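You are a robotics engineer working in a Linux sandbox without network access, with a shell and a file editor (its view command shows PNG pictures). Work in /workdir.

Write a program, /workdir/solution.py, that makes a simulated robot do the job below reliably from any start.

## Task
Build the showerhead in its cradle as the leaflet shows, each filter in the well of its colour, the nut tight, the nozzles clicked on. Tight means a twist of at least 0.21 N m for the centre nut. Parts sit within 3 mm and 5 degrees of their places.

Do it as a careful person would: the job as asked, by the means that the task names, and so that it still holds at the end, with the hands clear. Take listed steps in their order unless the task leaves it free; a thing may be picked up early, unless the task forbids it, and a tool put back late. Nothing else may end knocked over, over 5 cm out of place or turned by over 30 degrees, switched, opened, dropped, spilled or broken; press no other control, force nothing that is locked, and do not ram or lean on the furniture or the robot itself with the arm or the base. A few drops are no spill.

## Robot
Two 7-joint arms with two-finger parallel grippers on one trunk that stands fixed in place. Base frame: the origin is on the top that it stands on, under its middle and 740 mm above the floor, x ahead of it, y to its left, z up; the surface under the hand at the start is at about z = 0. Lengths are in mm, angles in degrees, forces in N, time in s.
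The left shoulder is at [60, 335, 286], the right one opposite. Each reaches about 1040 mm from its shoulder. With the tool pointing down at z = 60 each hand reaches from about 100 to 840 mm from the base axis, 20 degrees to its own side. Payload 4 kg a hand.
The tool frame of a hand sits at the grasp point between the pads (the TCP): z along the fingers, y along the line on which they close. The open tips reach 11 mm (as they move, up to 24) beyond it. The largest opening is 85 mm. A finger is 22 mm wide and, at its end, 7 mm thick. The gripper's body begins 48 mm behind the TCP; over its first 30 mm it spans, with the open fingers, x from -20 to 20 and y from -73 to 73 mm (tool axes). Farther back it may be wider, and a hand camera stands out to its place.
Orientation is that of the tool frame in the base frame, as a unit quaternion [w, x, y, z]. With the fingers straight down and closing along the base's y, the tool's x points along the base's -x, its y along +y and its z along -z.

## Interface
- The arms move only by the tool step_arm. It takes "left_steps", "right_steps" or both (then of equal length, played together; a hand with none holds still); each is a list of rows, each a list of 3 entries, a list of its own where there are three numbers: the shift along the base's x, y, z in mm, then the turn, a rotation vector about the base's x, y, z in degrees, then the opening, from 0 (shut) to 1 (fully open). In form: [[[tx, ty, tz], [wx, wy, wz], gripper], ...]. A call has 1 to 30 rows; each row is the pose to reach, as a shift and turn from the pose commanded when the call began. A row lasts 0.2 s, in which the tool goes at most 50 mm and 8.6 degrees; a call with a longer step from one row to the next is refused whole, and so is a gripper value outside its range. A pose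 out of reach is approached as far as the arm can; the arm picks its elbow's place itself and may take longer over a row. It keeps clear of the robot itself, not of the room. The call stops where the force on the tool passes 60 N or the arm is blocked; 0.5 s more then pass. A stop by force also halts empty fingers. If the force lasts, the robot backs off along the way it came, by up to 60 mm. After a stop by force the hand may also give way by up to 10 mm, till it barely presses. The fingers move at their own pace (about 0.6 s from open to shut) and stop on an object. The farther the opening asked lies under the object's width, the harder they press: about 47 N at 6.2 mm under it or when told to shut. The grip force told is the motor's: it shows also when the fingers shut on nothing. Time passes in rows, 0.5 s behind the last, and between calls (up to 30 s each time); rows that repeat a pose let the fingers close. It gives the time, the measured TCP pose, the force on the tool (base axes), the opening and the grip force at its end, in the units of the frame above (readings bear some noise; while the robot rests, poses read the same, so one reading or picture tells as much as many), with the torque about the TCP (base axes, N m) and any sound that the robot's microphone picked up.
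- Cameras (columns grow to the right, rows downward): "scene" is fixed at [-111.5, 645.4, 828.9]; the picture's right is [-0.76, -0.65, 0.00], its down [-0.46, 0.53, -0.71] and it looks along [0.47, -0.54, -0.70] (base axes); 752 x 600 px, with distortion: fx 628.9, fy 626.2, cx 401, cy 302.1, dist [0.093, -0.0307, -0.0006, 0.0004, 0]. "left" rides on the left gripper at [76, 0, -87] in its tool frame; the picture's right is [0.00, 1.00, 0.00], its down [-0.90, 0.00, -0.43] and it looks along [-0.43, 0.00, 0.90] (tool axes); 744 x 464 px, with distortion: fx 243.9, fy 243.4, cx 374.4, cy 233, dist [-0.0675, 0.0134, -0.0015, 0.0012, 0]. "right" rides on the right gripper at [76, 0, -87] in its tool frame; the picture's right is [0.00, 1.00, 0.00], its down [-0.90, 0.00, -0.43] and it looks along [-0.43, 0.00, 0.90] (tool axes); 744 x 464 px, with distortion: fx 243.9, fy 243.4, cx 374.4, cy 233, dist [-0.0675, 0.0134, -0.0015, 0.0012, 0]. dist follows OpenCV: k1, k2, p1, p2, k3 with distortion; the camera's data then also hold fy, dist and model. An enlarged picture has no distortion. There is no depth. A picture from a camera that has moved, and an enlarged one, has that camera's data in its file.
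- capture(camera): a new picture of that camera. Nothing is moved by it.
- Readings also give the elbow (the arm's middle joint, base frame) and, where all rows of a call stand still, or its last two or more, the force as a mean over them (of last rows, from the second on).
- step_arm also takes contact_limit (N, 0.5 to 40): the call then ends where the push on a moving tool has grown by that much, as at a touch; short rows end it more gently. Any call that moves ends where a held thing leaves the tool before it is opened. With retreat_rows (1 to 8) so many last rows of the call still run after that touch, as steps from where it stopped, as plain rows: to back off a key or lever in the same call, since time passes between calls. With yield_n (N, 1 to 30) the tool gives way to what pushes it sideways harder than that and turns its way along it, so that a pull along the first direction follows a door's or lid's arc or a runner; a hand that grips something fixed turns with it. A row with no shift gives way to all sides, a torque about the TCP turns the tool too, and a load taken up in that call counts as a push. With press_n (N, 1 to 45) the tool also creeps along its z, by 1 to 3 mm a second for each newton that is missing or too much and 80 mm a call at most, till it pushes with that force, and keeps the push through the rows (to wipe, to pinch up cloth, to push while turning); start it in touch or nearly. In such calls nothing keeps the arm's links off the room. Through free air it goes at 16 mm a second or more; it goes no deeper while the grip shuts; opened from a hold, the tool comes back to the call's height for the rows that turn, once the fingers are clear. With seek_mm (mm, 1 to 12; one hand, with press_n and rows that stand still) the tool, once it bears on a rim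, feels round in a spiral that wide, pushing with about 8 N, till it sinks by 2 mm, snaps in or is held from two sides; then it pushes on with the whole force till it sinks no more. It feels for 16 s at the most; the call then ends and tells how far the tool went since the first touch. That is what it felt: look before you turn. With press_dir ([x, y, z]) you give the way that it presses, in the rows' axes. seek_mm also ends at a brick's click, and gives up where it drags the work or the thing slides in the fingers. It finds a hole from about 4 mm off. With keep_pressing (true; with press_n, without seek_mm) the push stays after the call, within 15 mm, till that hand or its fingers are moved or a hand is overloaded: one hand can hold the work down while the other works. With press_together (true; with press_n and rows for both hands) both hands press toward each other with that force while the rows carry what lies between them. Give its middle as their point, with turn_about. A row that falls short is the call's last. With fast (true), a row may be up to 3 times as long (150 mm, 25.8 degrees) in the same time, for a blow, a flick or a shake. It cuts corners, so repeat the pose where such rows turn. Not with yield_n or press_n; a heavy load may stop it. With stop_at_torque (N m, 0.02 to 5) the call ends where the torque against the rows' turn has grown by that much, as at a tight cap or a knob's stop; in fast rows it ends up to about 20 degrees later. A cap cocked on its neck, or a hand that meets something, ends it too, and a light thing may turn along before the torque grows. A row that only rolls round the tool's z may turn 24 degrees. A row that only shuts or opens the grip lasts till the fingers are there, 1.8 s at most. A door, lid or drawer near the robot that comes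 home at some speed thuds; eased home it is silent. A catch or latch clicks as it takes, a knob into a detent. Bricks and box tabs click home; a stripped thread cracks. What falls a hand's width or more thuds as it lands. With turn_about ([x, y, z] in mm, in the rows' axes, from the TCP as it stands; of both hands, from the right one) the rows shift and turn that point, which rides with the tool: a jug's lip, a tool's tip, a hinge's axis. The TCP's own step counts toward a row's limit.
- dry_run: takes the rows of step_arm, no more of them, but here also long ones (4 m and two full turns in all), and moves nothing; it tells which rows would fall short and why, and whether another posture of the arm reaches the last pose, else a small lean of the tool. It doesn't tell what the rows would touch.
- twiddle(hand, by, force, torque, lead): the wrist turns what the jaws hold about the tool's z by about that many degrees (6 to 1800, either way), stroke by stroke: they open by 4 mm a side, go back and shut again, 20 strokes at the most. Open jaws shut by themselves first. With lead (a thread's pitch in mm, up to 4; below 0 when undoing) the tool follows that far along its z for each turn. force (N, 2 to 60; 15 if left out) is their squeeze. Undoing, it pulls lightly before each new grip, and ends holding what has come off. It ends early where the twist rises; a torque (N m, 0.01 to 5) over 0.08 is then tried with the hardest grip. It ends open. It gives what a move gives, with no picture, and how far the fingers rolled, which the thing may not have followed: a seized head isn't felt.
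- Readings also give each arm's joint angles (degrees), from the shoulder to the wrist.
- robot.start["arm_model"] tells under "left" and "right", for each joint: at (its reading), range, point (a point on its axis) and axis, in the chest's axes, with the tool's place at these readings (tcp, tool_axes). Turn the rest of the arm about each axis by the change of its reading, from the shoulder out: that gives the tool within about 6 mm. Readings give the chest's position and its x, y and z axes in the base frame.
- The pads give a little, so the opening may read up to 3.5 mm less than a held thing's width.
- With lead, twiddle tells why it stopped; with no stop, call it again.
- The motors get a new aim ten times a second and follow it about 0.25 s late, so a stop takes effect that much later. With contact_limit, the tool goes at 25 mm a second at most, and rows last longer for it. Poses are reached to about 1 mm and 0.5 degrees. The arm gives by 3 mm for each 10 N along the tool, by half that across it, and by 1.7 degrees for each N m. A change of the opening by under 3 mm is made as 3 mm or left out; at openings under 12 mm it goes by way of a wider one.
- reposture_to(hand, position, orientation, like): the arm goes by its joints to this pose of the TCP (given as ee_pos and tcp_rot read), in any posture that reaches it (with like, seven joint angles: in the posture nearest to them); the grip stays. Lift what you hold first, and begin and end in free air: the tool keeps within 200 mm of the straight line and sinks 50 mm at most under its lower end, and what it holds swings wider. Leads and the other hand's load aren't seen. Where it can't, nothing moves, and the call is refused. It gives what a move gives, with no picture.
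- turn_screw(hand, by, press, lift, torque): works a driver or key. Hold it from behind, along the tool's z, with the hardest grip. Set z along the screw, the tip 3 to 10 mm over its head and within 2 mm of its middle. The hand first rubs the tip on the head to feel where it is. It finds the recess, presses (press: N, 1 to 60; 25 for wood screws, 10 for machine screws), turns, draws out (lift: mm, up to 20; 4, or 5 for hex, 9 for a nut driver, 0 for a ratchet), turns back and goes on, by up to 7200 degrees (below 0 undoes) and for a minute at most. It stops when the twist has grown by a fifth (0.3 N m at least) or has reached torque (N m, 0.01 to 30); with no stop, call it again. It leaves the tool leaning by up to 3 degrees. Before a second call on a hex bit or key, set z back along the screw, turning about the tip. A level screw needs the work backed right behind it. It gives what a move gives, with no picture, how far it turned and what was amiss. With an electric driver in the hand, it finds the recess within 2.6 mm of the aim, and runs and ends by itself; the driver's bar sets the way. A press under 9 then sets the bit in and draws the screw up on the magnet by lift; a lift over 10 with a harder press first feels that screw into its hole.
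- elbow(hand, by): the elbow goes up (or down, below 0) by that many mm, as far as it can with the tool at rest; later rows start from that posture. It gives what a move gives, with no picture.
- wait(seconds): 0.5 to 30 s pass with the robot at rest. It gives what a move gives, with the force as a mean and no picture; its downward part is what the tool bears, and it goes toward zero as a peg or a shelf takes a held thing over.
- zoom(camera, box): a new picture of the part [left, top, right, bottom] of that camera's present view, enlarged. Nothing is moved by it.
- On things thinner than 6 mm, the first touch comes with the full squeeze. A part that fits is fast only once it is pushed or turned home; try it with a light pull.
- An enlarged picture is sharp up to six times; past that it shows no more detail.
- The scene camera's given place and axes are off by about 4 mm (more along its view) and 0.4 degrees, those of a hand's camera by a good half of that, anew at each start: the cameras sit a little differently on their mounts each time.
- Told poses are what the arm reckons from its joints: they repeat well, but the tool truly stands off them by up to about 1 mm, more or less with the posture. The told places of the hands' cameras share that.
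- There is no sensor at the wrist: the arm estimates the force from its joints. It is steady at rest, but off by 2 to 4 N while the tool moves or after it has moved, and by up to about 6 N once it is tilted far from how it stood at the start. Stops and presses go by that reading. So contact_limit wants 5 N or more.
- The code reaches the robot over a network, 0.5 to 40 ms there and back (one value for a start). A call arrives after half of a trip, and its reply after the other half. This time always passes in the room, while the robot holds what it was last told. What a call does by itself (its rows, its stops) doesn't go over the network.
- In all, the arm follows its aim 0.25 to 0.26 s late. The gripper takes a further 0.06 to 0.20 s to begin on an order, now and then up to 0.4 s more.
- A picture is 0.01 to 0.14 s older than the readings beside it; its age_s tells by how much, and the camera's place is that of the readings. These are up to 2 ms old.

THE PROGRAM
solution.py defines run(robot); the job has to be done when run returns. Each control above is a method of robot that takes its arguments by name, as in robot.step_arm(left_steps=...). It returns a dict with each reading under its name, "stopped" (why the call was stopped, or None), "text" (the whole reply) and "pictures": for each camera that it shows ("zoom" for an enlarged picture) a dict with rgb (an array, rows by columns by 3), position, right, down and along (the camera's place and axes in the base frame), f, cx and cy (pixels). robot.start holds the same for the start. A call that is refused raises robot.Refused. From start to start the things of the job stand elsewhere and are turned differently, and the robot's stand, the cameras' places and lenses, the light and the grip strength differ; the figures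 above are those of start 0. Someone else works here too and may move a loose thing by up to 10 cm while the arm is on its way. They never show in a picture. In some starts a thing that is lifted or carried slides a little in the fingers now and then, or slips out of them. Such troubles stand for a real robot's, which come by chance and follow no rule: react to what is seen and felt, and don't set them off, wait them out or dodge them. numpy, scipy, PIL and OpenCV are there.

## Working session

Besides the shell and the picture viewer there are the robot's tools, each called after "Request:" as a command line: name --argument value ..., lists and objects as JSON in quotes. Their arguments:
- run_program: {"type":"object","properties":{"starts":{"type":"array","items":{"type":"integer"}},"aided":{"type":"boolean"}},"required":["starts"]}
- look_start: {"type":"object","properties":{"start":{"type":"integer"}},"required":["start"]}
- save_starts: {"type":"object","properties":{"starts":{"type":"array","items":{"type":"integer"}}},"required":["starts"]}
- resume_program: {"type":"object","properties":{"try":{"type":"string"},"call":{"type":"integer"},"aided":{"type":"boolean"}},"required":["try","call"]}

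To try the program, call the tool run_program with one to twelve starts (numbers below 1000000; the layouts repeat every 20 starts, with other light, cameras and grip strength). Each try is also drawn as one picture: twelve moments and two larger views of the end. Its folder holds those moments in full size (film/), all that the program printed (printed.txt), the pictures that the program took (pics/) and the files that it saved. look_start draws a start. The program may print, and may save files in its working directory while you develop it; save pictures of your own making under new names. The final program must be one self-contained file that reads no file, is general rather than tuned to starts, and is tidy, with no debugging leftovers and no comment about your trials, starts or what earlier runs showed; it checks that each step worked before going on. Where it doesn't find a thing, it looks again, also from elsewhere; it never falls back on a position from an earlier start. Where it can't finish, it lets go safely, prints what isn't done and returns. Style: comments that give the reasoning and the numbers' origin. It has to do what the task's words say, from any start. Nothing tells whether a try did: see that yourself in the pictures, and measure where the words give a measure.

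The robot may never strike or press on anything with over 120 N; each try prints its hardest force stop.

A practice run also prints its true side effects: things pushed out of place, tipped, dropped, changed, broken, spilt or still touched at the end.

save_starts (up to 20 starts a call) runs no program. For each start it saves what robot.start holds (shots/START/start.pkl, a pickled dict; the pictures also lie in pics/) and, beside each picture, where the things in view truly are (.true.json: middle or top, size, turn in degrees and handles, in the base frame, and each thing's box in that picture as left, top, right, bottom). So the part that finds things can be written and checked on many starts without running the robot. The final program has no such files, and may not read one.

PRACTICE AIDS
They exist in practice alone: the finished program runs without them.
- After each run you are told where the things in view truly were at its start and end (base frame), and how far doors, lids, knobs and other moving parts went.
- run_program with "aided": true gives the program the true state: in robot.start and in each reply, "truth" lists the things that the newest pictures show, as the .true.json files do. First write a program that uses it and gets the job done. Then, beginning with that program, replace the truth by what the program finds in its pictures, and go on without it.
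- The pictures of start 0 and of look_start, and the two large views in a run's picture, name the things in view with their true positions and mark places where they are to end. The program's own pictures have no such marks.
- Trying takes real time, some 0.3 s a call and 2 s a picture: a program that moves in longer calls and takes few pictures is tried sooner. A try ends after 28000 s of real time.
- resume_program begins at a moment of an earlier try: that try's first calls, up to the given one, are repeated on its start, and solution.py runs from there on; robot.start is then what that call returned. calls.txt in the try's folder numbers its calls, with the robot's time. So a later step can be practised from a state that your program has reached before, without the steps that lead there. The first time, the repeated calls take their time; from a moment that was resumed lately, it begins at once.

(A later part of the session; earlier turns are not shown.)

```bash
cd /workdir; cat dev/src/3_vision.py
```

```text
# ---------------------------------------------------------------------------------- pictures

def tip_reach(opening):
    """How far the finger tips stand beyond the TCP: they swing on 57 mm links, 11 when open, 24 when shut."""
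    return min(24.0, float(np.sqrt(57.15 ** 2 - (opening / 2 - 5) ** 2)) - 32.1)


class Shot:
    """A picture with its camera. For a hand's camera also the tool's pose and the fingers' opening."""

    def __init__(self, picture, correction=Pose(), tool=None, opening=85.0):
        self.rgb = np.ascontiguousarray(picture["rgb"][..., :3], np.uint8)
        self.camera = told_camera(picture) @ correction
        self.focal = np.array([picture["f"], picture.get("fy", picture["f"])], float)
        self.centre = np.array([picture["cx"], picture["cy"]], float)
        self.distortion = picture.get("dist")
        self.size = np.array(self.rgb.shape[1::-1])
        self.tool, self.opening = tool, opening
        # In logarithms a contrast is the same in light and shade; the 25 keeps the grain of black down.
        self.tones = np.log(self.rgb.astype(np.float32) + 25)
        self._blurred = {}

    def project(self, points):
        local = self.camera.to_local(points)
        flat = local[..., :2] / np.maximum(local[..., 2:], 1.0)
        if self.distortion is not None:
            k1, k2, p1, p2, k3 = self.distortion
            x, y = flat[..., 0].clip(-3, 3), flat[..., 1].clip(-3, 3)
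            r2 = x * x + y * y
            radial = 1 + r2 * (k1 + r2 * (k2 + r2 * k3))
            flat = np.stack([x * radial + 2 * p1 * x * y + p2 * (r2 + 2 * x * x),
                             y * radial + 2 * p2 * x * y + p1 * (r2 + 2 * y * y)], -1)
        return flat * self.focal + self.centre

    def scale(self, point):
        """Pixels for a millimetre at that point."""
        return self.focal[0] / max(self.camera.to_local(point)[2], 20.0)

    def blurred(self, sigma):
        sigma = round(float(sigma), 1)
        if sigma not in self._blurred:
            self._blurred[sigma] = cv2.GaussianBlur(self.tones, (0, 0), sigma)
        return self._blurred[sigma]

    def shows(self, points):
        """Which points lie in the frame and not behind the camera's own gripper."""
        pixels = self.project(points)
        seen = ((pixels > 3) & (pixels < self.size - 4)).all(-1)
        if self.tool is None:
            return seen
        eye, local = self.tool.to_local(self.camera.at), self.tool.to_local(points)
        half, tip = self.opening / 2, tip_reach(self.opening)
        # Where the line of sight crosses planes of the tool's x, it must miss pads, links and palm.
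        for x in (28.0, 19.0, 11.0, 0.0, -11.0):
            share = (eye[0] - x) / np.maximum(eye[0] - local[..., 0], 1e-6)
            y = abs(eye[1] + share * (local[..., 1] - eye[1]))
            z = eye[2] + share * (local[..., 2] - eye[2])
            blocked = z < -53
            if abs(x) < 20:
                blocked |= (z < tip - 34) & (y > np.interp(z, [-70, tip - 44], [5, half - 2]))
            if abs(x) < 12:
                blocked |= (z < tip + 0.5) & (y > half - 0.4) & (y < half + 15)
            seen &= ~(blocked & (share < 1))
        return seen

    def normals(self, points, tangents):
        """The pixels of edge points, and the unit vectors across the edges there."""
        pixels = self.project(points)
        along = unit(self.project(points + 0.01 * tangents) - pixels)
        return pixels, along[..., ::-1] * [1, -1]


def told_camera(picture):
    axes = np.stack([picture["right"], picture["down"], picture["along"]], 1)
    return Pose(picture["position"], Rotation.from_matrix(axes).as_matrix())


def sample(image, pixels):
    """The image at fractional pixels; the array of pixels may have any shape."""
    flat = pixels.reshape(-1, 2).astype(np.float32)
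    padded = np.resize(flat, (len(flat) // 1024 + 1, 1024, 2))  # remap limits the sides of its map
    values = cv2.remap(image, padded, None, cv2.INTER_LINEAR, borderMode=cv2.BORDER_REPLICATE)
    return values.reshape((-1,) + image.shape[2:])[:len(flat)].reshape(pixels.shape[:-1] + image.shape[2:])


# ------------------------------------------------------------------------ fitting shapes to edges

# A fit's slack: how far the pose may be off along and about the three axes.
LEVEL = [9, 9, 3, 0.3, 0.3, 30]  # for something that rests on a level face
ANYHOW = [9, 9, 9, 9, 9, 30]


@dataclass
class Fit:
    pose: Pose
    quality: float  # the share of the shape's visible edges that the picture bears out


def best_of(fits):
    return max(fits, key=lambda fit: fit.quality)


def edge_scores(shot, points, tangents, shifts, sigma):
    """For each shift of the edge points, how well they lie on the picture's edges (0 to 1)."""
    _, across = shot.normals(points, tangents)
    pixels = shot.project(points + shifts[:, None])
    image, step = shot.blurred(0.6 * sigma), 1.3 * sigma * across
    side = step[:, ::-1] * [1, -1]
    contrast = norm(sample(image, pixels + step) - sample(image, pixels - step))
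    contrast -= norm(sample(image, pixels + side) - sample(image, pixels - side))
    return np.tanh(contrast.clip(0) / 0.25).mean(1)


def nearest_edges(shot, points, tangents, reach):
    """The picture's edge across each point, within reach pixels: its place, normal and trust (0 to 1)."""
    pixels, across = shot.normals(points, tangents)
    offsets = span(reach + 1.5, 0.5)
    line = pixels[:, None] + offsets[:, None] * across[:, None]
    side = (across[:, ::-1] * [1, -1])[:, None]
    tones = sum(sample(shot.blurred(1.0), line + k * side) for k in (-2, 0, 2)) / 3
    slope = norm(tones[:, 4:] - tones[:, :-4])
    before, here, after, offsets = slope[:, :-2], slope[:, 1:-1], slope[:, 2:], offsets[3:-3]
    peaks = here * ((here >= before) & (here > after))
    best = np.arange(len(points)), (np.sqrt(peaks) * np.exp(-(offsets / reach) ** 2)).argmax(1)
    bend = np.minimum(before[best] - 2 * here[best] + after[best], -1e-6)
    offset = offsets[best[1]] + (0.25 * (before[best] - after[best]) / bend).clip(-0.5, 0.5)
    return pixels + offset[:, None] * across, across, ((peaks[best] - 0.02) / 0.06).clip(0, 1)


def settle(shot, points, tangents, pose, pivot, slack, reach, axes=np.eye(3)):
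    """Moves a pose until its edge points lie on the picture's edges (robust Gauss-Newton)."""
    pivot, change = pose.to_world(pivot), np.zeros(6)
    prior = np.diag(1 / np.square(slack))
    for pixels_out in (reach, reach, 0.7 * reach, 0.5 * reach, 0.35 * reach, 0, 0):
        pixels_out = max(pixels_out, 2.0)
        world = pose.to_world(points)
        found, across, trust = nearest_edges(shot, world, tangents @ pose.axes.T, pixels_out)
        pixels = shot.project(world)
        miss = ((found - pixels) * across).sum(1)
        motions = list(axes.T) + [np.radians(np.cross(axis, world - pivot)) for axis in axes.T]
        rates = np.stack([((shot.project(world + 0.01 * m) - pixels) * across).sum(1) / 0.01 for m in motions], 1)
        step = np.zeros(6)
        for _ in range(3):
            # Neighbouring points err alike, so each counts as a tenth of a one-pixel reading.
            weights = 0.1 * trust / (1 + ((miss - rates @ step) / (0.35 * pixels_out)) ** 2)
            step = np.linalg.solve(rates.T @ (weights[:, None] * rates) + prior,
                                   rates.T @ (weights * miss) - prior @ change)
        pose = pose.turned(turn(*axes @ step[3:]), pivot).shifted(axes @ step[:3])
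        pivot, change = pivot + axes @ step[:3], change + step
    return Fit(pose, float(np.mean(trust / (1 + ((miss - rates @ step) / 1.3) ** 4))))


def visible_edges(shot, shape, pose, with_marks, others=()):
    """The edges (in the shape's frame) that neither it, the gripper nor other (shape, pose) pairs hide."""
    points, tangents = shape.edges(pose.to_local(shot.camera.at), with_marks)
    world = pose.to_world(points)
    seen = shot.shows(world)
    for other, place in others:
        seen[seen] = ~other.hides(place.to_local(world[seen]), place.to_local(shot.camera.at))
    return points[seen], tangents[seen]


def best_shifts(shot, shape, poses, shifts, grain, others=()):
    """Each pose at the best of the shifts, which lie about grain mm apart; the best pose first."""
    ranked = []
    for pose in poses:
        points, tangents = visible_edges(shot, shape, pose, False, others)
        if len(points) < 30:
            ranked.append((-1.0, pose))
            continue
        thin = slice(None, None, len(points) // 250 + 1)
        sigma = max(1.0, 0.55 * grain * shot.scale(poses[0].at))
        scores = edge_scores(shot, pose.to_world(points[thin]), tangents[thin] @ pose.axes.T, shifts, sigma)
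        ranked.append((scores.max(), pose.shifted(shifts[scores.argmax()])))
    return [pose for _, pose in sorted(ranked, key=lambda entry: -entry[0])]


def best_spin(shot, shape, pose, reach):
    """Turns a shape about its own axis until its marks fall on spots darker than their surroundings."""
    poses = [pose @ Pose(axes=turn(z=angle)) for angle in span(min(reach, shape.period / 2), 0.5)]
    marks, scale = np.array([candidate.to_world(shape.marks) for candidate in poses]), shot.scale(pose.at)
    darkness = sample(shot.blurred(2 * scale) - shot.blurred(0.5 * scale), shot.project(marks)).sum(-1)
    return poses[(darkness.clip(0, 1) * shot.shows(marks)).sum(1).argmax()]


def fit_shape(shot, shape, poses, shifts, slack, others=(), axes=np.eye(3)):
    """Finds a shape near one of the poses: a search over the shifts, a finer one, then least squares."""
    pose = best_shifts(shot, shape, poses, shifts @ axes.T, 1.2, others)[0]
    sight = unit(pose.to_world(shape.middle) - shot.camera.at)
    sideways = unit(np.cross(sight, shot.camera.axes[:, 1]))
    fine = grid(span(1.2, 0.3), span(1.2, 0.3)) @ [sideways, np.cross(sight, sideways)]
    for with_marks in (False, True):
        if with_marks and len(shape.marks):
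            pose = best_spin(shot, shape, pose, slack[5])
        points, tangents = visible_edges(shot, shape, pose, with_marks, others)
        if len(points) < 30:
            return Fit(pose, 0.0)
        # A little nearer or farther, one edge of a chamfer passes for the other, so several distances are tried.
        fits, scale = [], shot.scale(pose.at)
        for nudges in (fine + depth * sight for depth in span(min(slack[2], 3), 1.5)):
            scores = edge_scores(shot, pose.to_world(points), tangents @ pose.axes.T, nudges, max(1.0, 0.17 * scale))
            start = pose.shifted(nudges[scores.argmax()])
            fits.append(settle(shot, points, tangents, start, shape.middle, slack, 0.55 * scale, axes))
        pose = best_of(fits).pose
    return best_of(fits)


def pad_edges(opening):
    """Straight edges of the two open pads in the tool frame: 22 mm wide, 37 mm long, 1.9 mm of rubber on 5 of metal."""
    face, tip = opening / 2, tip_reach(opening) + 0.15
    root = tip - 37
    lines = [((-10.8, face, root + 3), (-10.8, face, tip - 6)), ((-6, face, tip), (6, face, tip)),
             ((10.65, face + 1.87, root + 3), (10.65, face + 1.87, tip - 6)),
             ((10.65, face + 6.95, root + 3), (10.65, face + 6.95, tip - 6)),
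             ((10.65, face + 2.6, root), (10.65, face + 6.2, root))]
    lines = [np.array(line) * [1, side, 1] for line in lines for side in (1, -1)]
    return (np.concatenate([np.linspace(a, b, 16) for a, b in lines]),
            np.concatenate([np.tile(unit(b - a), (16, 1)) for a, b in lines]))


def fit_pads(shot):
    """Where the picture shows the tool to be, by its pads."""
    points, tangents = pad_edges(shot.opening)
    pose = shot.tool
    for reach, grain in ((9, 1.0), (1.5, 0.3)):  # a camera may sit several mm off its mount
        shifts = grid(*[span(reach, grain)] * 3) @ shot.camera.axes.T
        sigma = max(1.0, 0.55 * grain * shot.scale(pose.at))
        pose = pose.shifted(shifts[edge_scores(shot, pose.to_world(points), tangents @ pose.axes.T, shifts, sigma).argmax()])
    return settle(shot, points, tangents, pose, UP * 5, [5, 5, 5, 0.2, 0.2, 0.2], 3)
```

```bash
cd /workdir; cat dev/src/4_finding.py dev/src/5_arm.py dev/src/6_room.py
```

```text
# --------------------------------------------------------------------- finding things in wide pictures

class Overview:
    """A wide picture, laid flat on the table, with the table's own colour learnt from it."""
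    CELL = 2.5

    def __init__(self, shot):
        self.shot = shot
        self.foot = shot.camera.at * [1, 1, 0]
        self.reach = 1.4 * shot.camera.at[2]  # beyond 55 degrees from the vertical, things hide each other
        spots = self.foot + grid(span(self.reach, 8), span(self.reach, 8), [0])
        tones = sample(shot.blurred(1.0), shot.project(spots[shot.shows(spots)]))
        # The top is reddish brown, unlike the walls and the leaflet: begin with the redder spots' median.
        redness = tones[:, 0] - tones[:, 1]
        away = norm(tones - np.median(tones[redness >= np.percentile(redness, 40)], 0))
        wood = away <= np.percentile(away, 40)
        for _ in range(4):
            self.wood = tones[wood].mean(0)
            spread = np.cov(tones[wood].T) + 0.012 ** 2 * np.eye(3) + 0.1 ** 2  # with grain, and shade
            self.whiten = np.linalg.cholesky(np.linalg.inv(spread)).astype(np.float32)
            wood = norm((tones - self.wood) @ self.whiten) < 2.8
        self.strangeness = norm((shot.blurred(1.0) - self.wood) @ self.whiten)  # in standard deviations

    def sees_table(self, points):
        """Through which points the camera sees a patch of bare table."""
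        bare = cv2.morphologyEx((self.strangeness < 3).astype(np.uint8), cv2.MORPH_OPEN, np.ones((9, 9), np.uint8))
        return (sample(bare * 255, self.shot.project(points)) > 250) & self.shot.shows(points)

    def blobs(self, radius, height):
        """Spots of about that radius that differ from their surroundings nearly all round, the plainest first."""
        cell = self.CELL * (1 if radius < 20 else 2)
        line = span(self.reach + 3 * radius, cell)
        spots = (self.foot + grid(line, line, [height])).reshape(len(line), len(line), 3)
        pixels, seen = self.shot.project(spots), self.shot.shows(spots)
        colour = (sample(self.shot.tones, pixels) - self.wood) @ self.whiten
        colour /= np.maximum(norm(colour) / 8, 1)[..., None]  # or a gaudy small thing passes for a large one
        # Chrome mirrors the table, so its mean colour is little apart; its mean strangeness still is.
        flat = np.dstack([colour, 1.5 * sample(self.strangeness, pixels).clip(1.5, 5)])
        inside, outside = (cv2.GaussianBlur(flat, (0, 0), sigma / cell) for sigma in (0.45 * radius, 0.25 * radius))
        steps = [np.round(polar((1.3 * radius + 14) / cell, angle)[:2]).astype(int) for angle in range(0, 360, 30)]
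        contrasts = np.array([inside - np.roll(outside, step, (0, 1)) for step in steps])
        # Taken along their mean direction, so that an edge, which lies between its two sides, scores nothing.
        score = np.sort((contrasts * unit(contrasts.mean(0))).sum(-1), 0)[1:4].mean(0) * seen
        peak = score == cv2.dilate(score, np.ones((2 * int(1.3 * radius / cell) + 1,) * 2, np.uint8))
        peak &= (score > 3) & (norm((spots - self.foot)[..., :2]) < self.reach)
        peak &= cv2.erode(seen.astype(np.uint8), np.ones((2 * int(0.8 * radius / cell) + 1,) * 2, np.uint8)) > 0
        return spots[peak][np.argsort(-score[peak])]


def colour_name(shot, points):
    """The kit's colours lie far enough apart for fixed limits, whatever a camera's cast."""
    red, green, blue = np.median(sample(shot.tones, shot.project(points)), 0)
    if blue - green > 0.2:
        return "blue"
    if green - red > 0.12:
        return "teal" if blue - red > 0.6 * (green - red) else "green"
    if red - green > 0.3:
        return "orange"
    return "black" if green < np.log(25 + 75) else "white"


def part_colour(shot, shape, pose, others=()):
    """The colour of a small part's wall and the rims of its ends."""
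    rings = [(shape.radius - 1.5, 0), (shape.radius - 1.5, shape.height), (shape.radius, shape.height / 2)]
    points = pose.to_world([polar(r, angle, z) for r, z in rings for angle in range(0, 360, 10)])
    seen = shot.shows(points)
    for other, place in [(shape, pose), *others]:
        seen &= ~other.hides(place.to_local(points), place.to_local(shot.camera.at))
    return colour_name(shot, points[seen]) if seen.any() else None


def recognise(shot, shape, spot, tilts, floors, others=()):
    """Fits a shape to a blob, resting at one of the tilts (any way round) on a floor at one of the heights."""
    rise = (shot.camera.at - spot) / (shot.camera.at - spot)[2]  # along the line of sight, for each mm of height
    large, level = shape.radius > 20, len(floors) == 1 and all(tilt % 90 == 0 for tilt in tilts)
    poses = []
    for tilt in tilts:
        across, along = abs(np.sin(np.radians(tilt))), abs(np.cos(np.radians(tilt)))
        middle = spot + rise * (np.mean(floors) + shape.radius * across + shape.height / 2 * along - spot[2])
        ways = np.arange(0, 90, 7.5) if shape is BODY else np.linspace(0, 360, int(23 * across) + 1, endpoint=False)
        poses += [Pose(middle, turn(z=way) @ turn(y=tilt)) @ Pose(-shape.middle) for way in ways]
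    reach, grain = (27, 3.0) if large else (14, 2.0)  # how far a blob's middle may be from the thing's
    frame = np.array([[1, 0, 0], [0, 1, 0], rise])
    shifts = grid(span(reach, grain), span(reach, grain), floors - np.mean(floors)) @ frame
    fine = grid(span(grain, 1), span(grain, 1), [0] if level else span(9, 3)) @ frame
    fits = []
    for pose in best_shifts(shot, shape, poses, shifts, grain, others)[:3 if level else 5]:
        nudges = grid([0], [0], span(6, 3) if len(poses) > 2 else [0]) if level else grid(*[span(7, 7)] * 3)
        nudged = [pose.turned(turn(*nudge), pose.to_world(shape.middle)) for nudge in nudges]
        fits.append(fit_shape(shot, shape, nudged, fine, [9, 9, 0.7, *LEVEL[3:]] if level else ANYHOW, others))
    return best_of(fits)

# -------------------------------------------------------------------------------------- arms

FULL_OPENING = 85.0
TOOL_DOWN = np.diag([1.0, -1.0, -1.0])
# A hand camera's right, down and along in the tool frame: it looks 25.5 degrees in toward the fingers.
CAMERA_AXES = turn(y=-25.48) @ turn(z=90)
SIDEWAYS_GIVE = 0.15  # mm for each newton across the tool (the robot's data)
WRIST_LENGTH = 310.0  # from the TCP back to the wrist's middle (arm model)
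# Shoulder to wrist: links of 421 and 314 mm with the elbow bent by 2 to 145 degrees, less a margin.
WRIST_RANGE = (252.0, 722.0)


def tool_axes(heading, lean=0.0):
    """Fingers down, the camera toward the heading; with a lean the hand tips toward its camera."""
    return turn(z=heading) @ turn(y=lean) @ TOOL_DOWN


def heading_of(tool):
    return bearing(tool.axes[:, 1]) + 90


class Arm:
    """One arm with its gripper and camera, moved by absolute poses."""

    def __init__(self, robot, side):
        self.robot, self.side, self.reply = robot, side, robot.start
        chest = Pose(robot.start["chest position"], np.transpose(robot.start["chest axes"]))
        model = robot.start["arm_model"][side]
        self.shoulder = chest.to_world(model["point"][1])
        # The arms are mirror images: their last joints count opposite ways round.
        self.sense = np.sign(np.subtract(model["point"][6], model["tcp"]) @ model["axis"][6])
        self.aim = self.measured()  # the pose last commanded, which the rows of a call count from
        self.opening = FULL_OPENING
        self.mount = Pose(self.aim.to_local(robot.start["pictures"][side]["position"]), CAMERA_AXES)
        self.correction = Pose()  # from the camera's told pose to its true one
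        self.calibrated = False
        self.part, self.grip = None, None  # what it holds, and that part's pose in the tool frame
        # High up in front of its own shoulder, the hand is out of the other's way and far from any wall.
        self.rest = Pose(self.shoulder * [1, 1.15, 0] + [195, 0, 330], tool_axes(0))

    def read(self, name):
        return self.reply[f"{self.side}_{name}"]

    def measured(self):
        w, x, y, z = self.read("tcp_rot")
        return Pose(self.read("ee_pos"), Rotation.from_quat([x, y, z, w]).as_matrix())

    # Pictures

    def shot(self, picture):
        tool = told_camera(picture) @ self.mount.inverse()
        return Shot(picture, self.correction, tool, self.read("width"))

    def look(self):
        return self.shot(self.robot.capture(camera=self.side)["pictures"][self.side])

    def zoom(self, point, radius):
        """An enlarged picture of the ball of that radius round the point."""
        view = self.shot(self.robot.start["pictures"][self.side])
        view.camera = self.measured() @ self.mount @ self.correction
        pixels = view.project(point + radius * unit(grid(*[(-1, 0, 1)] * 3)))
        half = np.minimum(max(1 / 6, *(np.ptp(pixels, axis=0) / view.size)), 1) * view.size / 2  # sharp to 6 times
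        middle = np.clip((pixels.min(0) + pixels.max(0)) / 2, half, view.size - half)
        box = [int(round(value)) for value in (*(middle - half), *(middle + half))]
        return self.shot(self.robot.zoom(camera=self.side, box=box)["pictures"]["zoom"])

    def calibrate(self):
        """Finds how the camera truly sits, from where it sees the open pads."""
        shot = self.shot(self.robot.zoom(camera=self.side, box=self._pad_box())["pictures"]["zoom"])
        fit = fit_pads(shot)
        self.calibrated = fit.quality > 0.6
        if self.calibrated:
            self.correction = shot.camera.inverse() @ shot.tool @ fit.pose.inverse() @ shot.camera

    def _pad_box(self):
        view = self.shot(self.robot.start["pictures"][self.side])
        pixels = view.project(view.tool.to_world(pad_edges(FULL_OPENING)[0]))
        corners = np.clip([pixels.min(0) - 30, pixels.max(0) + 30], 0, view.size)
        return [int(value) for value in corners.ravel()]

    # Paths

    def twist(self, tool):
        """The hand's heading against the way the arm points; the last joint is in its middle at 0."""
        return wrap(heading_of(tool) - bearing(tool.to_world(-UP * WRIST_LENGTH) - self.shoulder))

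    def in_range(self, tool):
        return WRIST_RANGE[0] < norm(tool.to_world(-UP * WRIST_LENGTH) - self.shoulder) < WRIST_RANGE[1]

    def path(self, goals, step=40.0):
        """Poses one row apart through the goals; the hand turns the way that keeps its last joint in range."""
        poses, here = [], self.aim
        last_joint = self.sense * self.read("joint angles")[6]
        twist = last_joint + wrap(self.twist(here) - last_joint)
        for goal in goals:
            if goal is not goals[-1] and norm(goal.at - here.at) < 0.1 and np.allclose(goal.axes, here.axes):
                continue
            swing = wrap(heading_of(goal) - heading_of(here))
            new_twist = twist + swing + wrap(self.twist(goal) - twist - swing)
            if abs(new_twist) > 185 and abs(new_twist) > abs(twist) - 5 and (abs(swing) > 5 or abs(new_twist) > 215):
                swing, new_twist = (angle - 360 * np.sign(new_twist) for angle in (swing, new_twist))
            rest = turn_vector((turn(z=swing) @ here.axes).T @ goal.axes)
            # Downward at 80 mm/s at most, a blow stays under 120 N although the stop at 60 N comes 0.25 s late.
            count = int(max(norm(goal.at - here.at) / step, (here.at - goal.at)[2] / 16, np.hypot(swing, norm(rest)) / 7.5)) + 1
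            for share in np.arange(1, count + 1) / count:
                poses.append(Pose(here.at + share * (goal.at - here.at),
                                  turn(z=share * swing) @ here.axes @ turn(*(share * rest))))
            here, twist = goal, new_twist
        return poses

    def rows(self, poses):
        rows, last = [], np.zeros(3)
        for pose in poses:
            vector = turn_vector(pose.axes @ self.aim.axes.T)
            last = min((vector + 360 * k * unit(vector) for k in (-1, 0, 1)), key=lambda v: norm(v - last))
            rows.append([(pose.at - self.aim.at).tolist(), last.tolist(), self.opening / FULL_OPENING])
        return rows

    def reaches(self, poses):
        thinned = poses[::-(len(poses) // 30 + 1)][::-1]
        try:
            return "fall short" not in self.robot.dry_run(**{f"{self.side}_steps": self.rows(thinned)})["text"]
        except self.robot.Refused:
            return False

    # Motion

    def play(self, poses, pushing=False, **options):
        """One call of step_arm. Returns why it was stopped, if it was."""
        self.reply = self.robot.step_arm(**{f"{self.side}_steps": self.rows(poses)}, **options)
        self.aim = poses[-1]
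        # A stop or a row out of reach leaves the command where the hand is; a mere push on the hand does not.
        if self.reply["stopped"] or not (pushing or self.is_at(self.aim, 3, 1.5) or norm(self.read("wrist_force")) > 9):
            self.aim = self.measured()
        return self.reply["stopped"]

    def is_at(self, pose, distance, angle):
        now = self.measured()
        return norm(now.at - pose.at) < distance and norm(turn_vector(now.axes @ pose.axes.T)) < angle

    def follow(self, poses):
        """Moves through free air; anything that stops the hand or keeps it short is a setback."""
        for piece in np.array_split(poses, (len(poses) + 21) // 22):  # 22 rows turn by less than half a turn
            stopped = self.play(piece)
            if stopped or not self.is_at(piece[-1], 8, 4):
                raise Setback(stopped or f"the {self.side} arm fell short")
            # Readings scatter round the commanded pose, so leaning toward them takes out any drift.
            now = self.measured()
            drift = turn(*(0.25 * turn_vector(now.axes @ self.aim.axes.T)))
            self.aim = Pose(self.aim.at + 0.25 * (now.at - self.aim.at), drift @ self.aim.axes)

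    def journey(self, poses):
        """Follows a long path. The elbow swings out as the hand leans, where a wall may be, so it is raised again."""
        for piece in np.array_split(poses, 1 + len(poses) // 6 * any(pose.tilt < 170 for pose in poses)):
            sideways = unit(np.cross(self.aim.to_world(-UP * WRIST_LENGTH) - self.shoulder, UP))
            if abs((self.read("elbow") - self.shoulder) @ sideways) > 110:
                with contextlib.suppress(self.robot.Refused):
                    self.reply = self.robot.elbow(hand=self.side, by=200)
            self.follow(piece)

    def move(self, *goals, step=40.0):
        self.follow(self.path(goals, step))

    def touch(self, goal, force, step=3.0):
        """Moves toward the goal until the push has grown by the force. Tells whether it has."""
        start, way = self.aim.at, unit(goal.at - self.aim.at)
        stopped = self.play(self.path([goal], max(step, norm(goal.at - start) / 28)), contact_limit=force)
        if stopped and "row's line" in self.reply["text"]:  # the command stays on the line, as far as the hand got
            self.aim = Pose(start + way * ((self.aim.at - start) @ way), goal.axes)
        return bool(stopped)

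    def press(self, goal, force):
        """Pushes straight down until the hand is at the goal or the push is that hard. Tells whether a snap was heard.

        The arm gives sideways too, by up to a third of what it gives along the push, and that would
        cock a part. So it goes in short steps and steers back onto the goal's line after each.
        """
        unloaded, last = np.array(self.read("wrist_force")), self.measured()
        for _ in range(40):
            now, push = self.measured(), self.read("wrist_force") - unloaded
            if push[2] > force or now.at[2] < goal.at[2]:
                break
            step = 2.5 + 0.7 * (last.at[2] - now.at[2]) * (5 < push[2] < 25)  # longer while the part slides along
            aside = 0.8 * (goal.at - now.at + SIDEWAYS_GIVE * push) * [1, 1, 0]
            if self.play([self.aim.shifted(aside - UP * step)] * 3, pushing=True) or self.reply.get("heard"):
                break
            last = now
        heard = self.reply.get("heard")
        self.play([Pose(self.measured().at, goal.axes)] * 2)
        return heard

    def twist_on(self, torque):
        """Turns what is between the fingers by a few degrees, up to that torque, and lets go. Returns the torque it bore.

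        The reading wanders by 0.2 N m as the joints move, but hardly as the fingers open: that drop is the measure.
        """
        def felt(pose):
            self.play([pose] * 3, pushing=True)
            return self.read("torque")[2]

        opening = self.opening
        self.set_opening(0)
        unloaded = loaded = felt(self.aim)
        for _ in range(10):
            if loaded - unloaded < torque:
                loaded = felt(self.aim @ Pose(axes=turn(z=0.7)))
        self.set_opening(opening)
        return loaded - felt(self.aim)

    def set_opening(self, opening):
        self.opening = float(opening)
        self.play([self.aim, self.aim])

    def close_on(self, kind):
        """Grips a part of that kind. Tells whether it is between the fingers."""
        if not kind.soft:
            self.set_opening(0)
            return abs(self.read("width") - kind.width) < 3.5
        # The rubber goes oval from about 1.5 N on, and an opening is only good to a millimetre, so it is felt for.
        for opening in kind.width - np.arange(0.6, 4, 0.4):
            if self.opening < opening + 4:  # the gripper makes no change under 3 mm
                self.set_opening(opening + 5)
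            self.set_opening(opening)
            if self.read("grasp_force") > 0.85:
                return True
        return False

    def holds(self):
        """Whether the fingers are still stopped by the part."""
        if self.part is None:
            return False
        return self.read("grasp_force") > 0.35 if self.part.kind.soft else self.read("width") > 10

# ----------------------------------------------------------------------------- what is where

def block(low, high, step):
    """Points that fill a box."""
    return grid(*[np.linspace(a, b, int(np.ceil((b - a) / step)) + 1) for a, b in zip(low, high)])


def column(foot, radius, low, high):
    """Points on the wall of an upright cylinder."""
    return np.array([foot + polar(radius, angle, z) for angle in range(0, 360, 10) for z in range(low, high + 1, 15)])


def hand_boxes(opening):
    """The hand as rounded boxes in the tool frame: their middles, half sizes and radii. The pads come first."""
    half, tip = opening / 2, tip_reach(opening)
    one_side = [((-11, half, tip - 20), (11, half + 7, 24)), ((-11, half, tip - 40), (11, half + 14, tip - 20)),
                ((-20, 0, tip - 55), (20, min(half + 35, 73), tip - 40)), ((-20, 0, -95), (20, 73, tip - 55))]
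    boxes = [(np.array(corners) * [1, side, 1], 0) for corners in one_side for side in (1, -1)]
    boxes += [(((0, 0, -330), (0, 0, -105)), 47),  # palm and wrist
              (((-68, -28, -115), (0, 28, -75)), 0),  # the gripper's cable box
              (((0, -45, -175), (102, 45, -75)), 0)]  # camera
    corners = np.array([corners for corners, _ in boxes], float)
    return corners.mean(1), np.ptp(corners, axis=1) / 2, np.array([radius for _, radius in boxes])


# The cradle in the body's frame: a tray with 12 mm walls, and the handle between its pegs.
CRADLE_LOW, CRADLE_HIGH, CRADLE_FLOOR, CRADLE_TOP = np.array([-68.0, -68.0]), np.array([218.0, 68.0]), 12.0, 27.0
CRADLE = block((*CRADLE_LOW, CRADLE_TOP), (*CRADLE_HIGH, CRADLE_TOP), 4)
CRADLE = CRADLE[((CRADLE[:, :2] < CRADLE_LOW + 12.5) | (CRADLE[:, :2] > CRADLE_HIGH - 12.5)).any(1)]
CRADLE = np.concatenate([CRADLE, CRADLE - 15 * UP, block((55, -13, 26), (204, 13, 38), 5),
                         block((145, -23, 36), (155, 23, 36), 4)])


class Room:
    """The parts found so far, the body in its cradle, and the ground that the hands may be over."""
    CELL = 5.0

    def __init__(self, shoulders):
        self.parts, self.body = [], None
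        self.cells = block((-250, -900, 0), (1000, 900, 0), self.CELL).reshape(251, 361, 3)
        feet = [shoulder * [1, 1, 0] for shoulder in shoulders]
        # The robot's own ground is known: two arm bases, wider at the shoulders, and the mast between them.
        self.free = np.hypot(self.cells[..., 0] - feet[0][0], (abs(self.cells[..., 1]) - abs(feet[0][1])).clip(0)) < 200
        self.robot = np.concatenate([column(foot, 49, 0, 700) for foot in feet] + [column(foot, 72, 220, 340) for foot in feet]
                                    + [column(np.zeros(3), 52, 0, 90), block((-110, -28, 85), (77, 28, 107), 8)])
        self.blocked, self.tall = ~self.free, np.zeros((0, 3))
        self.on_table = list(feet)  # all between these spots is table, for it has no bays

    def in_cradle(self, points, margin=0.0):
        if self.body is None:
            return np.zeros(np.shape(points)[:-1], bool)
        local = self.body.to_local(points)[..., :2]
        return ((local > CRADLE_LOW - margin) & (local < CRADLE_HIGH + margin)).all(-1)

    def is_free(self, point):
        index = np.round((point - self.cells[0, 0])[:2] / self.CELL).astype(int)
        return (index >= 0).all() and (index < self.blocked.shape).all() and not self.blocked[tuple(index)]

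    def loose(self, kind):
        return [part for part in self.parts if part.kind is kind and not part.seated]

    def lacking(self):
        return [kind for kind in KINDS if sum(part.kind is kind for part in self.parts) < kind.count]

    def add(self, part):
        """Notes a part; one more than the kit holds means that an earlier one has been moved."""
        if part.kind not in self.lacking():
            if not self.loose(part.kind):
                return
            self.parts.remove(min(self.loose(part.kind), key=lambda old: norm(old.middle - part.middle)))
        self.parts.append(part)
        self.on_table.append(part.middle)
        self.free |= norm((self.cells - part.middle)[..., :2]) < part.kind.shape.radius + 10

    def has_space_for(self, part):
        """A fit that cuts into the table, the cradle's floor or another thing is a false one."""
        shape = part.kind.shape
        floor = CRADLE_FLOOR if self.in_cradle(part.middle, -12) else 0
        return (part.pose.to_world(shape.points)[:, 2].min() > floor - 4
                and shape.distances(part.pose.to_local(self.obstacles(tall=False))).min() > -4)

    def forget(self, part):
        if part in self.parts:
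            self.parts.remove(part)

    def carve(self, view):
        """Ground where no picture has shown bare table may hold something tall: the leaflet, a box, a wall."""
        self.free |= view.sees_table(self.cells) | view.sees_table(self.cells + 25 * UP) | self.in_cradle(self.cells, 15)
        square = np.ones((3, 3), np.uint8)
        _, labels, stats, _ = cv2.connectedComponentsWithStats(cv2.morphologyEx(np.uint8(~self.free), cv2.MORPH_OPEN, square))
        self.blocked = (labels > 0) & (stats[labels, cv2.CC_STAT_AREA] * self.CELL ** 2 > 3000)  # larger than a small part
        outline = self.cells[self.blocked & (cv2.erode(np.uint8(self.blocked), square) == 0)]
        self.tall = np.concatenate([outline[level % 2::2] + UP * (5 + 20 * level) for level in range(24)])

    def solids(self, near, without=None):
        """The (shape, pose) pairs that may hide something near that point."""
        pairs = [(part.kind.shape, part.pose) for part in self.parts if part is not without]
        pairs += [(BODY, self.body)] if self.body else []
        return [(shape, pose) for shape, pose in pairs if norm((pose.at - near)[:2]) < shape.radius + 70]

    def obstacles(self, without=None, tall=True):
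        points = [self.robot, self.tall] if tall else [self.robot]
        points += [part.pose.to_world(part.kind.shape.points[::2]) for part in self.parts if part is not without]
        if self.body:
            points += [self.body.to_world(BODY.points), self.body.to_world(CRADLE)]
        return np.concatenate(points)


def clearance(obstacles, tool, opening, shape=None, grip=None):
    """How far the hand, with a shape held at that grip, stays from the obstacle points and the table; 20 at most."""
    middles, halves, radii = hand_boxes(opening)
    centres, extents = tool.to_world(middles), halves @ abs(tool.axes.T) + radii[:, None]
    gap = min(20.0, (centres - extents)[2:, 2].min())  # the pads are meant to come close to the table
    low, high = (centres - extents).min(0) - [40, 40, 50], (centres + extents).max(0) + 40
    local = tool.to_local(obstacles[((obstacles > low) & (obstacles < high)).all(1)])
    beyond = abs(local[:, None] - middles) - halves
    gap = (norm(beyond.clip(0)) + beyond.max(-1).clip(None, 0) - radii).min(initial=gap)
    if shape:
        gap = shape.distances(grip.to_local(local)).min(initial=gap)
    return gap
```

```bash
cd /workdir; cat dev/src/7_handling.py
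```

```text
# ----------------------------------------------------------------- searching, taking and carrying

LOOK_BACK = 45.0  # how far the hand stands off a part for a close look: the tips then clear the tallest part


@dataclass
class Option:
    """A way to do something: the hand travels to the first pose and must then reach the others."""
    cost: float
    arm: Arm
    poses: list
    opening: float
    lean: float = 0.0


class Handler:
    """Finds loose parts, takes them, carries them and sets them down."""

    def __init__(self, robot):
        self.robot = robot
        self.arms = [Arm(robot, side) for side in ("left", "right")]
        self.arm = self.arms[0]  # the one at work; the other one rests
        self.room = Room([arm.shoulder for arm in self.arms])
        self.mishaps = []  # options that were cut short with the hand empty
        self.lost_at = None  # where a part was when it was last missed

    # Getting about

    def route(self, arm, poses, opening):
        """Rows to the first pose: up, across and down, as low as is clear, so that a part that slips falls little."""
        load = (arm.part.kind.shape, arm.grip) if arm.part else ()
        obstacles, start, goal = self.room.obstacles(arm.part), arm.aim, poses[0]

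        def gap(*tools):
            return min(clearance(obstacles, tool, opening, *load) for tool in tools)

        def is_clear(tool):
            """12 mm clear, unless the end that it is over is itself tighter, or a tall thing stands that near an end."""
            ends = [end for end in (start, goal) if norm((tool.at - end.at)[:2]) < (15 if short else 0.5)]
            return gap(tool) >= min(12, aloft - 1.5, *(gap(end) - 1.5 for end in ends))

        short = bool(norm((goal.at - start.at)[:2]) < 15 and gap(start) > 3)
        aloft = gap(*(Pose([*end.at[:2], max(200, end.at[2])], end.axes) for end in (start, goal)))
        # Whatever hangs lowest passes over the tallest loose part (35 mm), wherever that may have been moved.
        hangs = max([24, *(end.at[2] - (end @ arm.grip).to_world(load[0].points)[:, 2].min() for end in (start, goal) if load)])
        heights = [0] * short + list(np.arange(hangs + 46, 345, 30))
        refusals = 0
        for detour, height in itertools.product((0, 120), heights):
            first, last = (end.shifted(UP * max(0, height - end.at[2])) for end in (start, goal))
            across = Pose((first.at + last.at) / 2, first.axes)
            across = [across.shifted(detour * unit((across.at - arm.shoulder) * [1, 1, 0]))] if detour else []
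            rows = arm.path([first, *across, last, goal])
            if all(map(is_clear, arm.path([first, *across, last, goal], 20))):
                if arm.reaches(rows + poses[1:]):
                    return rows
                refusals += 1
                if refusals > 8:
                    break
        return None

    def travel(self, arm, goal):
        rows = self.route(arm, [goal], arm.opening)
        if rows is None:
            raise Setback(f"no clear way for the {arm.side} hand")
        arm.journey(rows)

    def take_turn(self, arm):
        """Sends the other arm to its rest."""
        for other in self.arms:
            if other is not arm and not other.is_at(other.rest, 20, 10):
                self.travel(other, other.rest)
        self.arm = arm

    @contextlib.contextmanager
    def noting_mishaps(self, option):
        """After a setback, another way of doing the same thing is preferred."""
        try:
            yield
        except Setback:
            self.mishaps += [option] * (option.arm.part is None)
            raise

    def begin_best(self, options, what):
        """Travels to the first pose of the cheapest option that the arm can carry out."""
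        for option, mishap in itertools.product(options, self.mishaps):
            apart = option.poses[-1].inverse() @ mishap.poses[-1]
            option.cost += 25 * (option.arm is mishap.arm and norm(apart.at) < 30 and norm(turn_vector(apart.axes)) < 35)
        for _ in range(min(len(options), 20)):
            option = min(options, key=lambda each: each.cost)
            self.take_turn(option.arm)
            rows = self.route(option.arm, option.poses, option.opening)
            if rows is not None:
                option.arm.opening = option.opening
                with self.noting_mishaps(option):
                    option.arm.journey(rows)
                return option
            for other in options:  # its likes will probably fail too
                other.cost += 8 * (other.arm is option.arm and other.lean == option.lean)
            option.cost = np.inf
        raise Setback(f"no hand can get to {what}")

    # Searching

    def survey(self):
        """Looks over the table from where the hands start and from in front of the trunk, where nothing can stand."""
        for arm in self.arms:
            self.look_over(arm)
        for arm in sorted(self.arms, key=lambda each: abs(each.aim.at[1])):
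            arm.move(Pose([*arm.aim.at[:2], 335], arm.aim.axes), arm.rest)
        for arm in self.arms:
            arm.move(Pose(arm.rest.at * [1, 0.35, 1], arm.rest.axes))
            self.look_over(arm)
            arm.move(arm.rest)
            self.look_over(arm)
        self.search(lambda: self.room.body and not self.room.lacking())

    def look_over(self, arm, thorough=False):
        """One wide picture: forgets parts that are gone, names the blobs that are new, and notes the free ground."""
        if not arm.calibrated and arm.opening == FULL_OPENING:
            arm.calibrate()
        room, view = self.room, Overview(arm.look())
        for part in list(room.parts):
            if not part.seated and view.sees_table(part.middle + grid(span(4, 4), span(4, 4), [0])).all():
                room.forget(part)
        for radius, height in ((50, 20), (12, 12)):
            for spot in sorted(view.blobs(radius, height), key=lambda each: bool(room.in_cradle(each))):
                shapes = {kind.shape for kind in room.lacking()} | (set() if room.body else {BODY})
                shapes = [shape for shape in shapes if (shape.radius > 20) == (radius > 20)]
                around = view.sees_table(np.array([spot + polar(2 * radius + 12, angle) for angle in range(0, 360, 15)]))
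                # Table all round tells a part from its drawing on the leaflet.
                likely = thorough if room.in_cradle(spot) else around.mean() > (0.1 if thorough else 0.25)
                if shapes and likely and not self.accounts_for(view.shot, spot):
                    self.identify(arm, spot, shapes, thorough)
        room.carve(view)

    def accounts_for(self, shot, spot):
        """Whether the line of sight to a spot passes through a part that is known already."""
        sight = unit(spot - shot.camera.at)
        return any(norm(np.cross(part.middle - spot, sight)) < part.kind.shape.radius + 3
                   for part in self.room.parts if not (part.seated and part.kind.ledge))

    def identify(self, arm, spot, shapes, thorough):
        """Enlarges a spot and notes what lies there: standing, or if need be lying, or at any tilt."""
        room = self.room
        shot, others = arm.zoom(spot, max(shape.radius for shape in shapes) + 25), room.solids(spot)
        raised = room.in_cradle(spot, 10)  # it may then lie anywhere from the cradle's floor to the spigots' tops
        trials = [((0, 180), [0]), ((90,), [0])] if not room.in_cradle(spot) else []
        if thorough:
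            trials.append((range(0, 181, 18), np.arange(0, 73, 18) if raised else [0]))
        for tilts, floors in trials:
            fits = {shape: recognise(shot, shape, spot, (0,) if shape is BODY else tilts, floors, others)
                    for shape in shapes if shape.radius < 20 or 0 in tilts}
            for shape, fit in sorted(fits.items(), key=lambda entry: -entry[1].quality):
                if fit.quality < 0.55:
                    break
                if shape is BODY:
                    room.body = self.along_handle(arm, fit.pose)
                    return True
                colour = part_colour(shot, shape, fit.pose, others)
                for kind in KINDS:
                    part = Part(kind, shape.turned_over(fit.pose) if kind.two_ended and fit.pose.tilt > 90 else fit.pose)
                    if kind.shape is shape and kind.colour in (None, colour) and room.has_space_for(part):
                        room.add(part)
                        return True
        return False

    def along_handle(self, arm, bowl):
        """The wells give the bowl's turn to a quarter; the cradle's long walls tell which quarter."""
        walls = grid(np.arange(75, 200, 5), [-68, -56, -13, 13, 56, 68], [CRADLE_TOP])
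        shot, poses = arm.look(), [bowl @ Pose(axes=turn(z=angle)) for angle in range(0, 360, 90)]
        scores = [edge_scores(shot, pose.to_world(walls), np.tile(pose.axes[:, 0], (len(walls), 1)), np.zeros((1, 3)), 1.5)[0]
                  * shot.shows(pose.to_world(walls)).mean() for pose in poses]
        best, second = np.sort(scores)[::-1][:2]
        return poses[int(np.argmax(scores))] if best > max(0.35, 1.8 * second) else None

    def view_options(self, spot, height):
        """Poses from which a hand's camera looks down on a spot."""
        options, obstacles = [], self.room.obstacles()
        for arm, heading in itertools.product(self.arms, range(0, 360, 45)):
            tool = Pose([*(spot - polar(40, heading))[:2], height], tool_axes(heading))
            if arm.in_range(tool) and self.room.is_free(tool.at) and clearance(obstacles, tool, FULL_OPENING) > 15:
                options.append(Option(self.effort(arm, tool), arm, [tool], FULL_OPENING))
        return options

    def search(self, found):
        """Looks from ever more places, nearest to where a part was lost first, until found() holds."""
        centre = self.lost_at if self.lost_at is not None else np.array([300.0, 0, 0])
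        stations = sorted(grid([150, 370, 590], span(500, 250), [0]), key=lambda spot: norm(spot - centre))
        stations = [(centre, 190), (centre + [-60, 40, 0], 250)] + [(spot, 280) for spot in stations]
        for spot, height in stations:
            if found():
                return
            try:
                arm = self.begin_best(self.view_options(spot, height), "a place to look from").arm
            except Setback:
                continue
            self.look_over(arm)
            shapes = list({kind.shape for kind in self.room.lacking()})
            if not found() and self.lost_at is not None and shapes and norm((spot - centre)[:2]) < 100:
                self.identify(arm, self.lost_at, shapes, True)
            if not found():
                self.look_over(arm, True)

    def lose(self, part, why):
        self.lost_at = part.middle
        self.room.forget(part)
        return Setback(f"the {part.kind.name} {why}")

    # Taking

    def effort(self, arm, tool):
        """A cost for changing hands, for turning the hand, and for its last joint being near its end."""
        twist = abs(arm.twist(tool))
        return 3 * (arm is not self.arm) + abs(arm.twist(tool) - arm.twist(arm.aim)) / 90 + twist / 90 + max(0, twist - 140) / 4

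    def grasp_options(self, part):
        """Grasps across the part's wall. Along its axis is best; a slanting one means setting it down once more."""
        kind, pose, obstacles = part.kind, part.pose, self.room.obstacles(part)
        leans = (0, 15, -15, 25, -25, 35, -35, 45, -45)
        if pose.tilt > (90 if kind.two_ended else 125):
            pose = kind.shape.turned_over(pose)
            # Taken at 45 degrees one way and set down at 45 the other, a part makes a quarter turn.
            leans = leans if kind.two_ended else (45, -45)
        frame = turn(z=bearing(pose.axes[:, 2])) @ turn(y=pose.tilt) if pose.tilt > 3 else np.eye(3)
        options = []
        for lean, heading in itertools.product(leans, range(0, 360, 15)):
            if lean and options and min(option.cost for option in options) < 8 and abs(lean) < 35:
                continue
            axes = frame @ tool_axes(heading, lean)
            # A slanting pad's rounded corner dips by 9.5 mm times the sine.
            tips = pose.to_world(UP * max(kind.tips, kind.ledge + 1.5 + 9.5 * abs(np.sin(np.radians(lean)))))
            poses = [Pose(tips - (24 + back) * axes[:, 2], axes) for back in (LOOK_BACK, 0)]
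            arms = [arm for arm in self.arms if all(map(arm.in_range, poses))]
            for play in (18, 7) if arms and axes[2, 2] < -0.5 else ():
                gap = min(clearance(obstacles, tool, kind.width + play) for tool in poses)
                cost = (20 + 0.3 * abs(lean)) * (lean != 0) + 3 * max(0, 10 - gap) + 30 * (gap < 0.5) + (18 - play) / 2
                if gap > -6:
                    options += [Option(cost + self.effort(arm, poses[1]), arm, poses, kind.width + play, lean) for arm in arms]
                if gap > 10:
                    break
        return options

    def find(self, kind):
        """The loose parts of that kind, the one to take first at the front."""
        self.search(lambda: self.room.loose(kind) and kind not in self.room.lacking())
        if not self.room.loose(kind):
            raise Stuck(f"the {kind.name} is nowhere to be seen")
        # One that has fallen into the cradle is in the way, so it comes first.
        return sorted(self.room.loose(kind), key=lambda part: (
            part.setbacks // 6, not self.room.in_cradle(part.middle), norm(part.middle - self.arm.aim.at)))

    def take(self, part):
        """Picks up a loose part; self.arm then holds it."""
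        kind = part.kind
        part.setbacks += 1
        option = self.begin_best(self.grasp_options(part), f"the {kind.name}")
        arm, shape = option.arm, kind.shape
        shot, others = arm.zoom(part.middle, shape.radius + 16), self.room.solids(part.middle, part)
        standing = part.pose.tilt < 3 and not self.room.in_cradle(part.middle)
        shifts = grid(span(7, 1), span(7, 1), [0] if standing else span(4, 2))
        guesses = [part.pose] if kind.two_ended or kind.ledge else [part.pose, shape.turned_over(part.pose)]
        fit = best_of(fit_shape(shot, shape, [guess], shifts, LEVEL if standing else ANYHOW, others) for guess in guesses)
        if fit.quality < 0.45 or kind.colour not in (None, part_colour(shot, shape, fit.pose, others)):
            raise self.lose(part, "is no longer where it was")
        shift, swing = fit.pose.to_world(shape.middle) - part.middle, shortest_turn(part.pose.axes[:, 2], fit.pose.axes[:, 2])
        part.pose = fit.pose
        if norm(turn_vector(swing)) > 12:
            raise Setback(f"the {kind.name} lies otherwise than it seemed")
        grasp = option.poses[1].shifted(shift)
        grasp = grasp.shifted(-UP * fit.pose.at[2]) if standing else grasp.turned(swing, part.middle)
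        with self.noting_mishaps(option):
            arm.move(grasp @ Pose(-UP * 28), step=15)
            if arm.touch(grasp, 10, 5) and not arm.is_at(grasp, 2.5, 3):
                raise Setback(f"a finger met something beside the {kind.name}")
            if not arm.close_on(kind):
                arm.set_opening(option.opening)
                raise self.lose(part, "was not between the fingers")
        arm.part, arm.grip = part, grasp.inverse() @ part.pose
        arm.move(arm.aim.shifted(-grasp.axes[:, 2] * 12), step=6)

    def measure_grip(self):
        """Finds how the part sits between the fingers now. It can only slide and swing in the pads' plane."""
        arm = self.arm
        part, shape = arm.part, arm.part.kind.shape
        part.pose = arm.measured() @ arm.grip
        if arm.holds():
            shot, fits = arm.zoom(part.middle, shape.radius + 14), []
            for reach, swings in ((3, [0]), (12, span(40, 5))):
                for flattened in (1, 0.975, 0.95, 0.925) if part.kind.soft else (1,):
                    held = shot.tool @ Pose(axes=np.diag([1, flattened, 1])) @ arm.grip
                    guesses = [held.turned(turn(*swing * shot.tool.axes[:, 1]), part.middle) for swing in swings]
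                    fits.append(fit_shape(shot, shape, guesses, grid(span(reach, 1), [0], span(reach - 3, 1.5)),
                                          [9, 0.3, 3, 0.3, 5, 30], axes=shot.tool.axes))
                if best_of(fits).quality > 0.62:
                    break
            if best_of(fits).quality > 0.4:
                part.pose = Pose(best_of(fits).pose.at, Rotation.from_matrix(best_of(fits).pose.axes).as_matrix())
                arm.grip = shot.tool.inverse() @ part.pose
                return
            raise Setback(f"the {part.kind.name} sits oddly in the fingers")
        arm.part = None
        raise self.lose(part, "has slipped out of the fingers")

    # Setting down

    def free_spots(self, radius):
        """Spots on the table with room round them for a part and the fingers, where a hand can come straight down."""
        room = self.room
        corners = room.body.to_world(grid(*zip(CRADLE_LOW, CRADLE_HIGH), [0]))
        table = cv2.convexHull(np.float32([*room.on_table, *corners])[:, :2].copy())
        low, tall = (cKDTree(points[:, :2]) for points in (room.obstacles(self.arm.part), np.r_[room.robot, room.tall]))
        spots = [spot for spot in room.cells[::4, ::4].reshape(-1, 3)
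                 if room.is_free(spot) and cv2.pointPolygonTest(table, (spot[0], spot[1]), True) > 10
                 and 260 < min(norm((spot - arm.shoulder)[:2]) for arm in self.arms) < 600]
        # The open fingers need 55 mm round them, the gripper's body 110.
        spots.sort(key=lambda spot: norm(spot - self.arm.aim.at) + 10 * max(
            0, max(radius + 25, 55) - low.query(spot[:2])[0], 110 - tall.query(spot[:2])[0]))
        chosen = []
        for spot in spots:
            if all(norm(spot - other) > 50 for other in chosen):
                chosen.append(spot)
        return chosen[:4]

    def set_down(self):
        """Stands the held part on the table, or lays it on its side if the hand cannot lean far enough for that."""
        arm = self.arm
        part, shape, obstacles = arm.part, arm.part.kind.shape, self.room.obstacles(arm.part)

        def resting(spot, heading):
            axis = arm.grip.axes[:, 2]
            lean = wrap(np.degrees(np.arctan2(-axis[0], -axis[2])), 180 if part.kind.two_ended else 360)
            while abs(lean) > 52:
                lean -= 90 * np.sign(lean)
            held = Pose(axes=tool_axes(heading, lean)) @ arm.grip
            return Pose(spot - [*held.to_world(shape.middle)[:2], held.to_world(shape.points)[:, 2].min()], tool_axes(heading, lean))

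        options = []
        for (rank, spot), heading in itertools.product(enumerate(self.free_spots(shape.radius)), range(0, 360, 20)):
            poses = [resting(spot + UP * height, heading) for height in (12, 0)]
            gap = clearance(obstacles, poses[1], part.kind.width + 14, shape, arm.grip)
            if gap > 3 and all(map(arm.in_range, poses)):
                options.append(Option(rank + max(0, 12 - gap) + self.effort(arm, poses[1]), arm, poses, arm.opening))
        goal = self.begin_best(options, "a free spot on the table").poses[1]
        spot = (goal @ arm.grip).to_world(shape.middle) * [1, 1, 0]
        with contextlib.suppress(Setback):  # a part that cannot be made out is set down by feel
            self.measure_grip()
        if arm.part:
            arm.touch(resting(spot - 6 * UP, heading_of(goal)) if not part.kind.soft else resting(spot, heading_of(goal)), 7)
            part.pose = arm.measured() @ arm.grip
            part.pose = part.pose.shifted(-UP * part.pose.to_world(shape.points)[:, 2].min())
            self.let_go(14)

    def let_go(self, play):
        """Opens by that much and backs off for a look."""
        arm = self.arm
        arm.set_opening(arm.part.kind.width + play)
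        arm.part = None
        arm.move(arm.aim @ Pose(-UP * LOOK_BACK), step=12)
```

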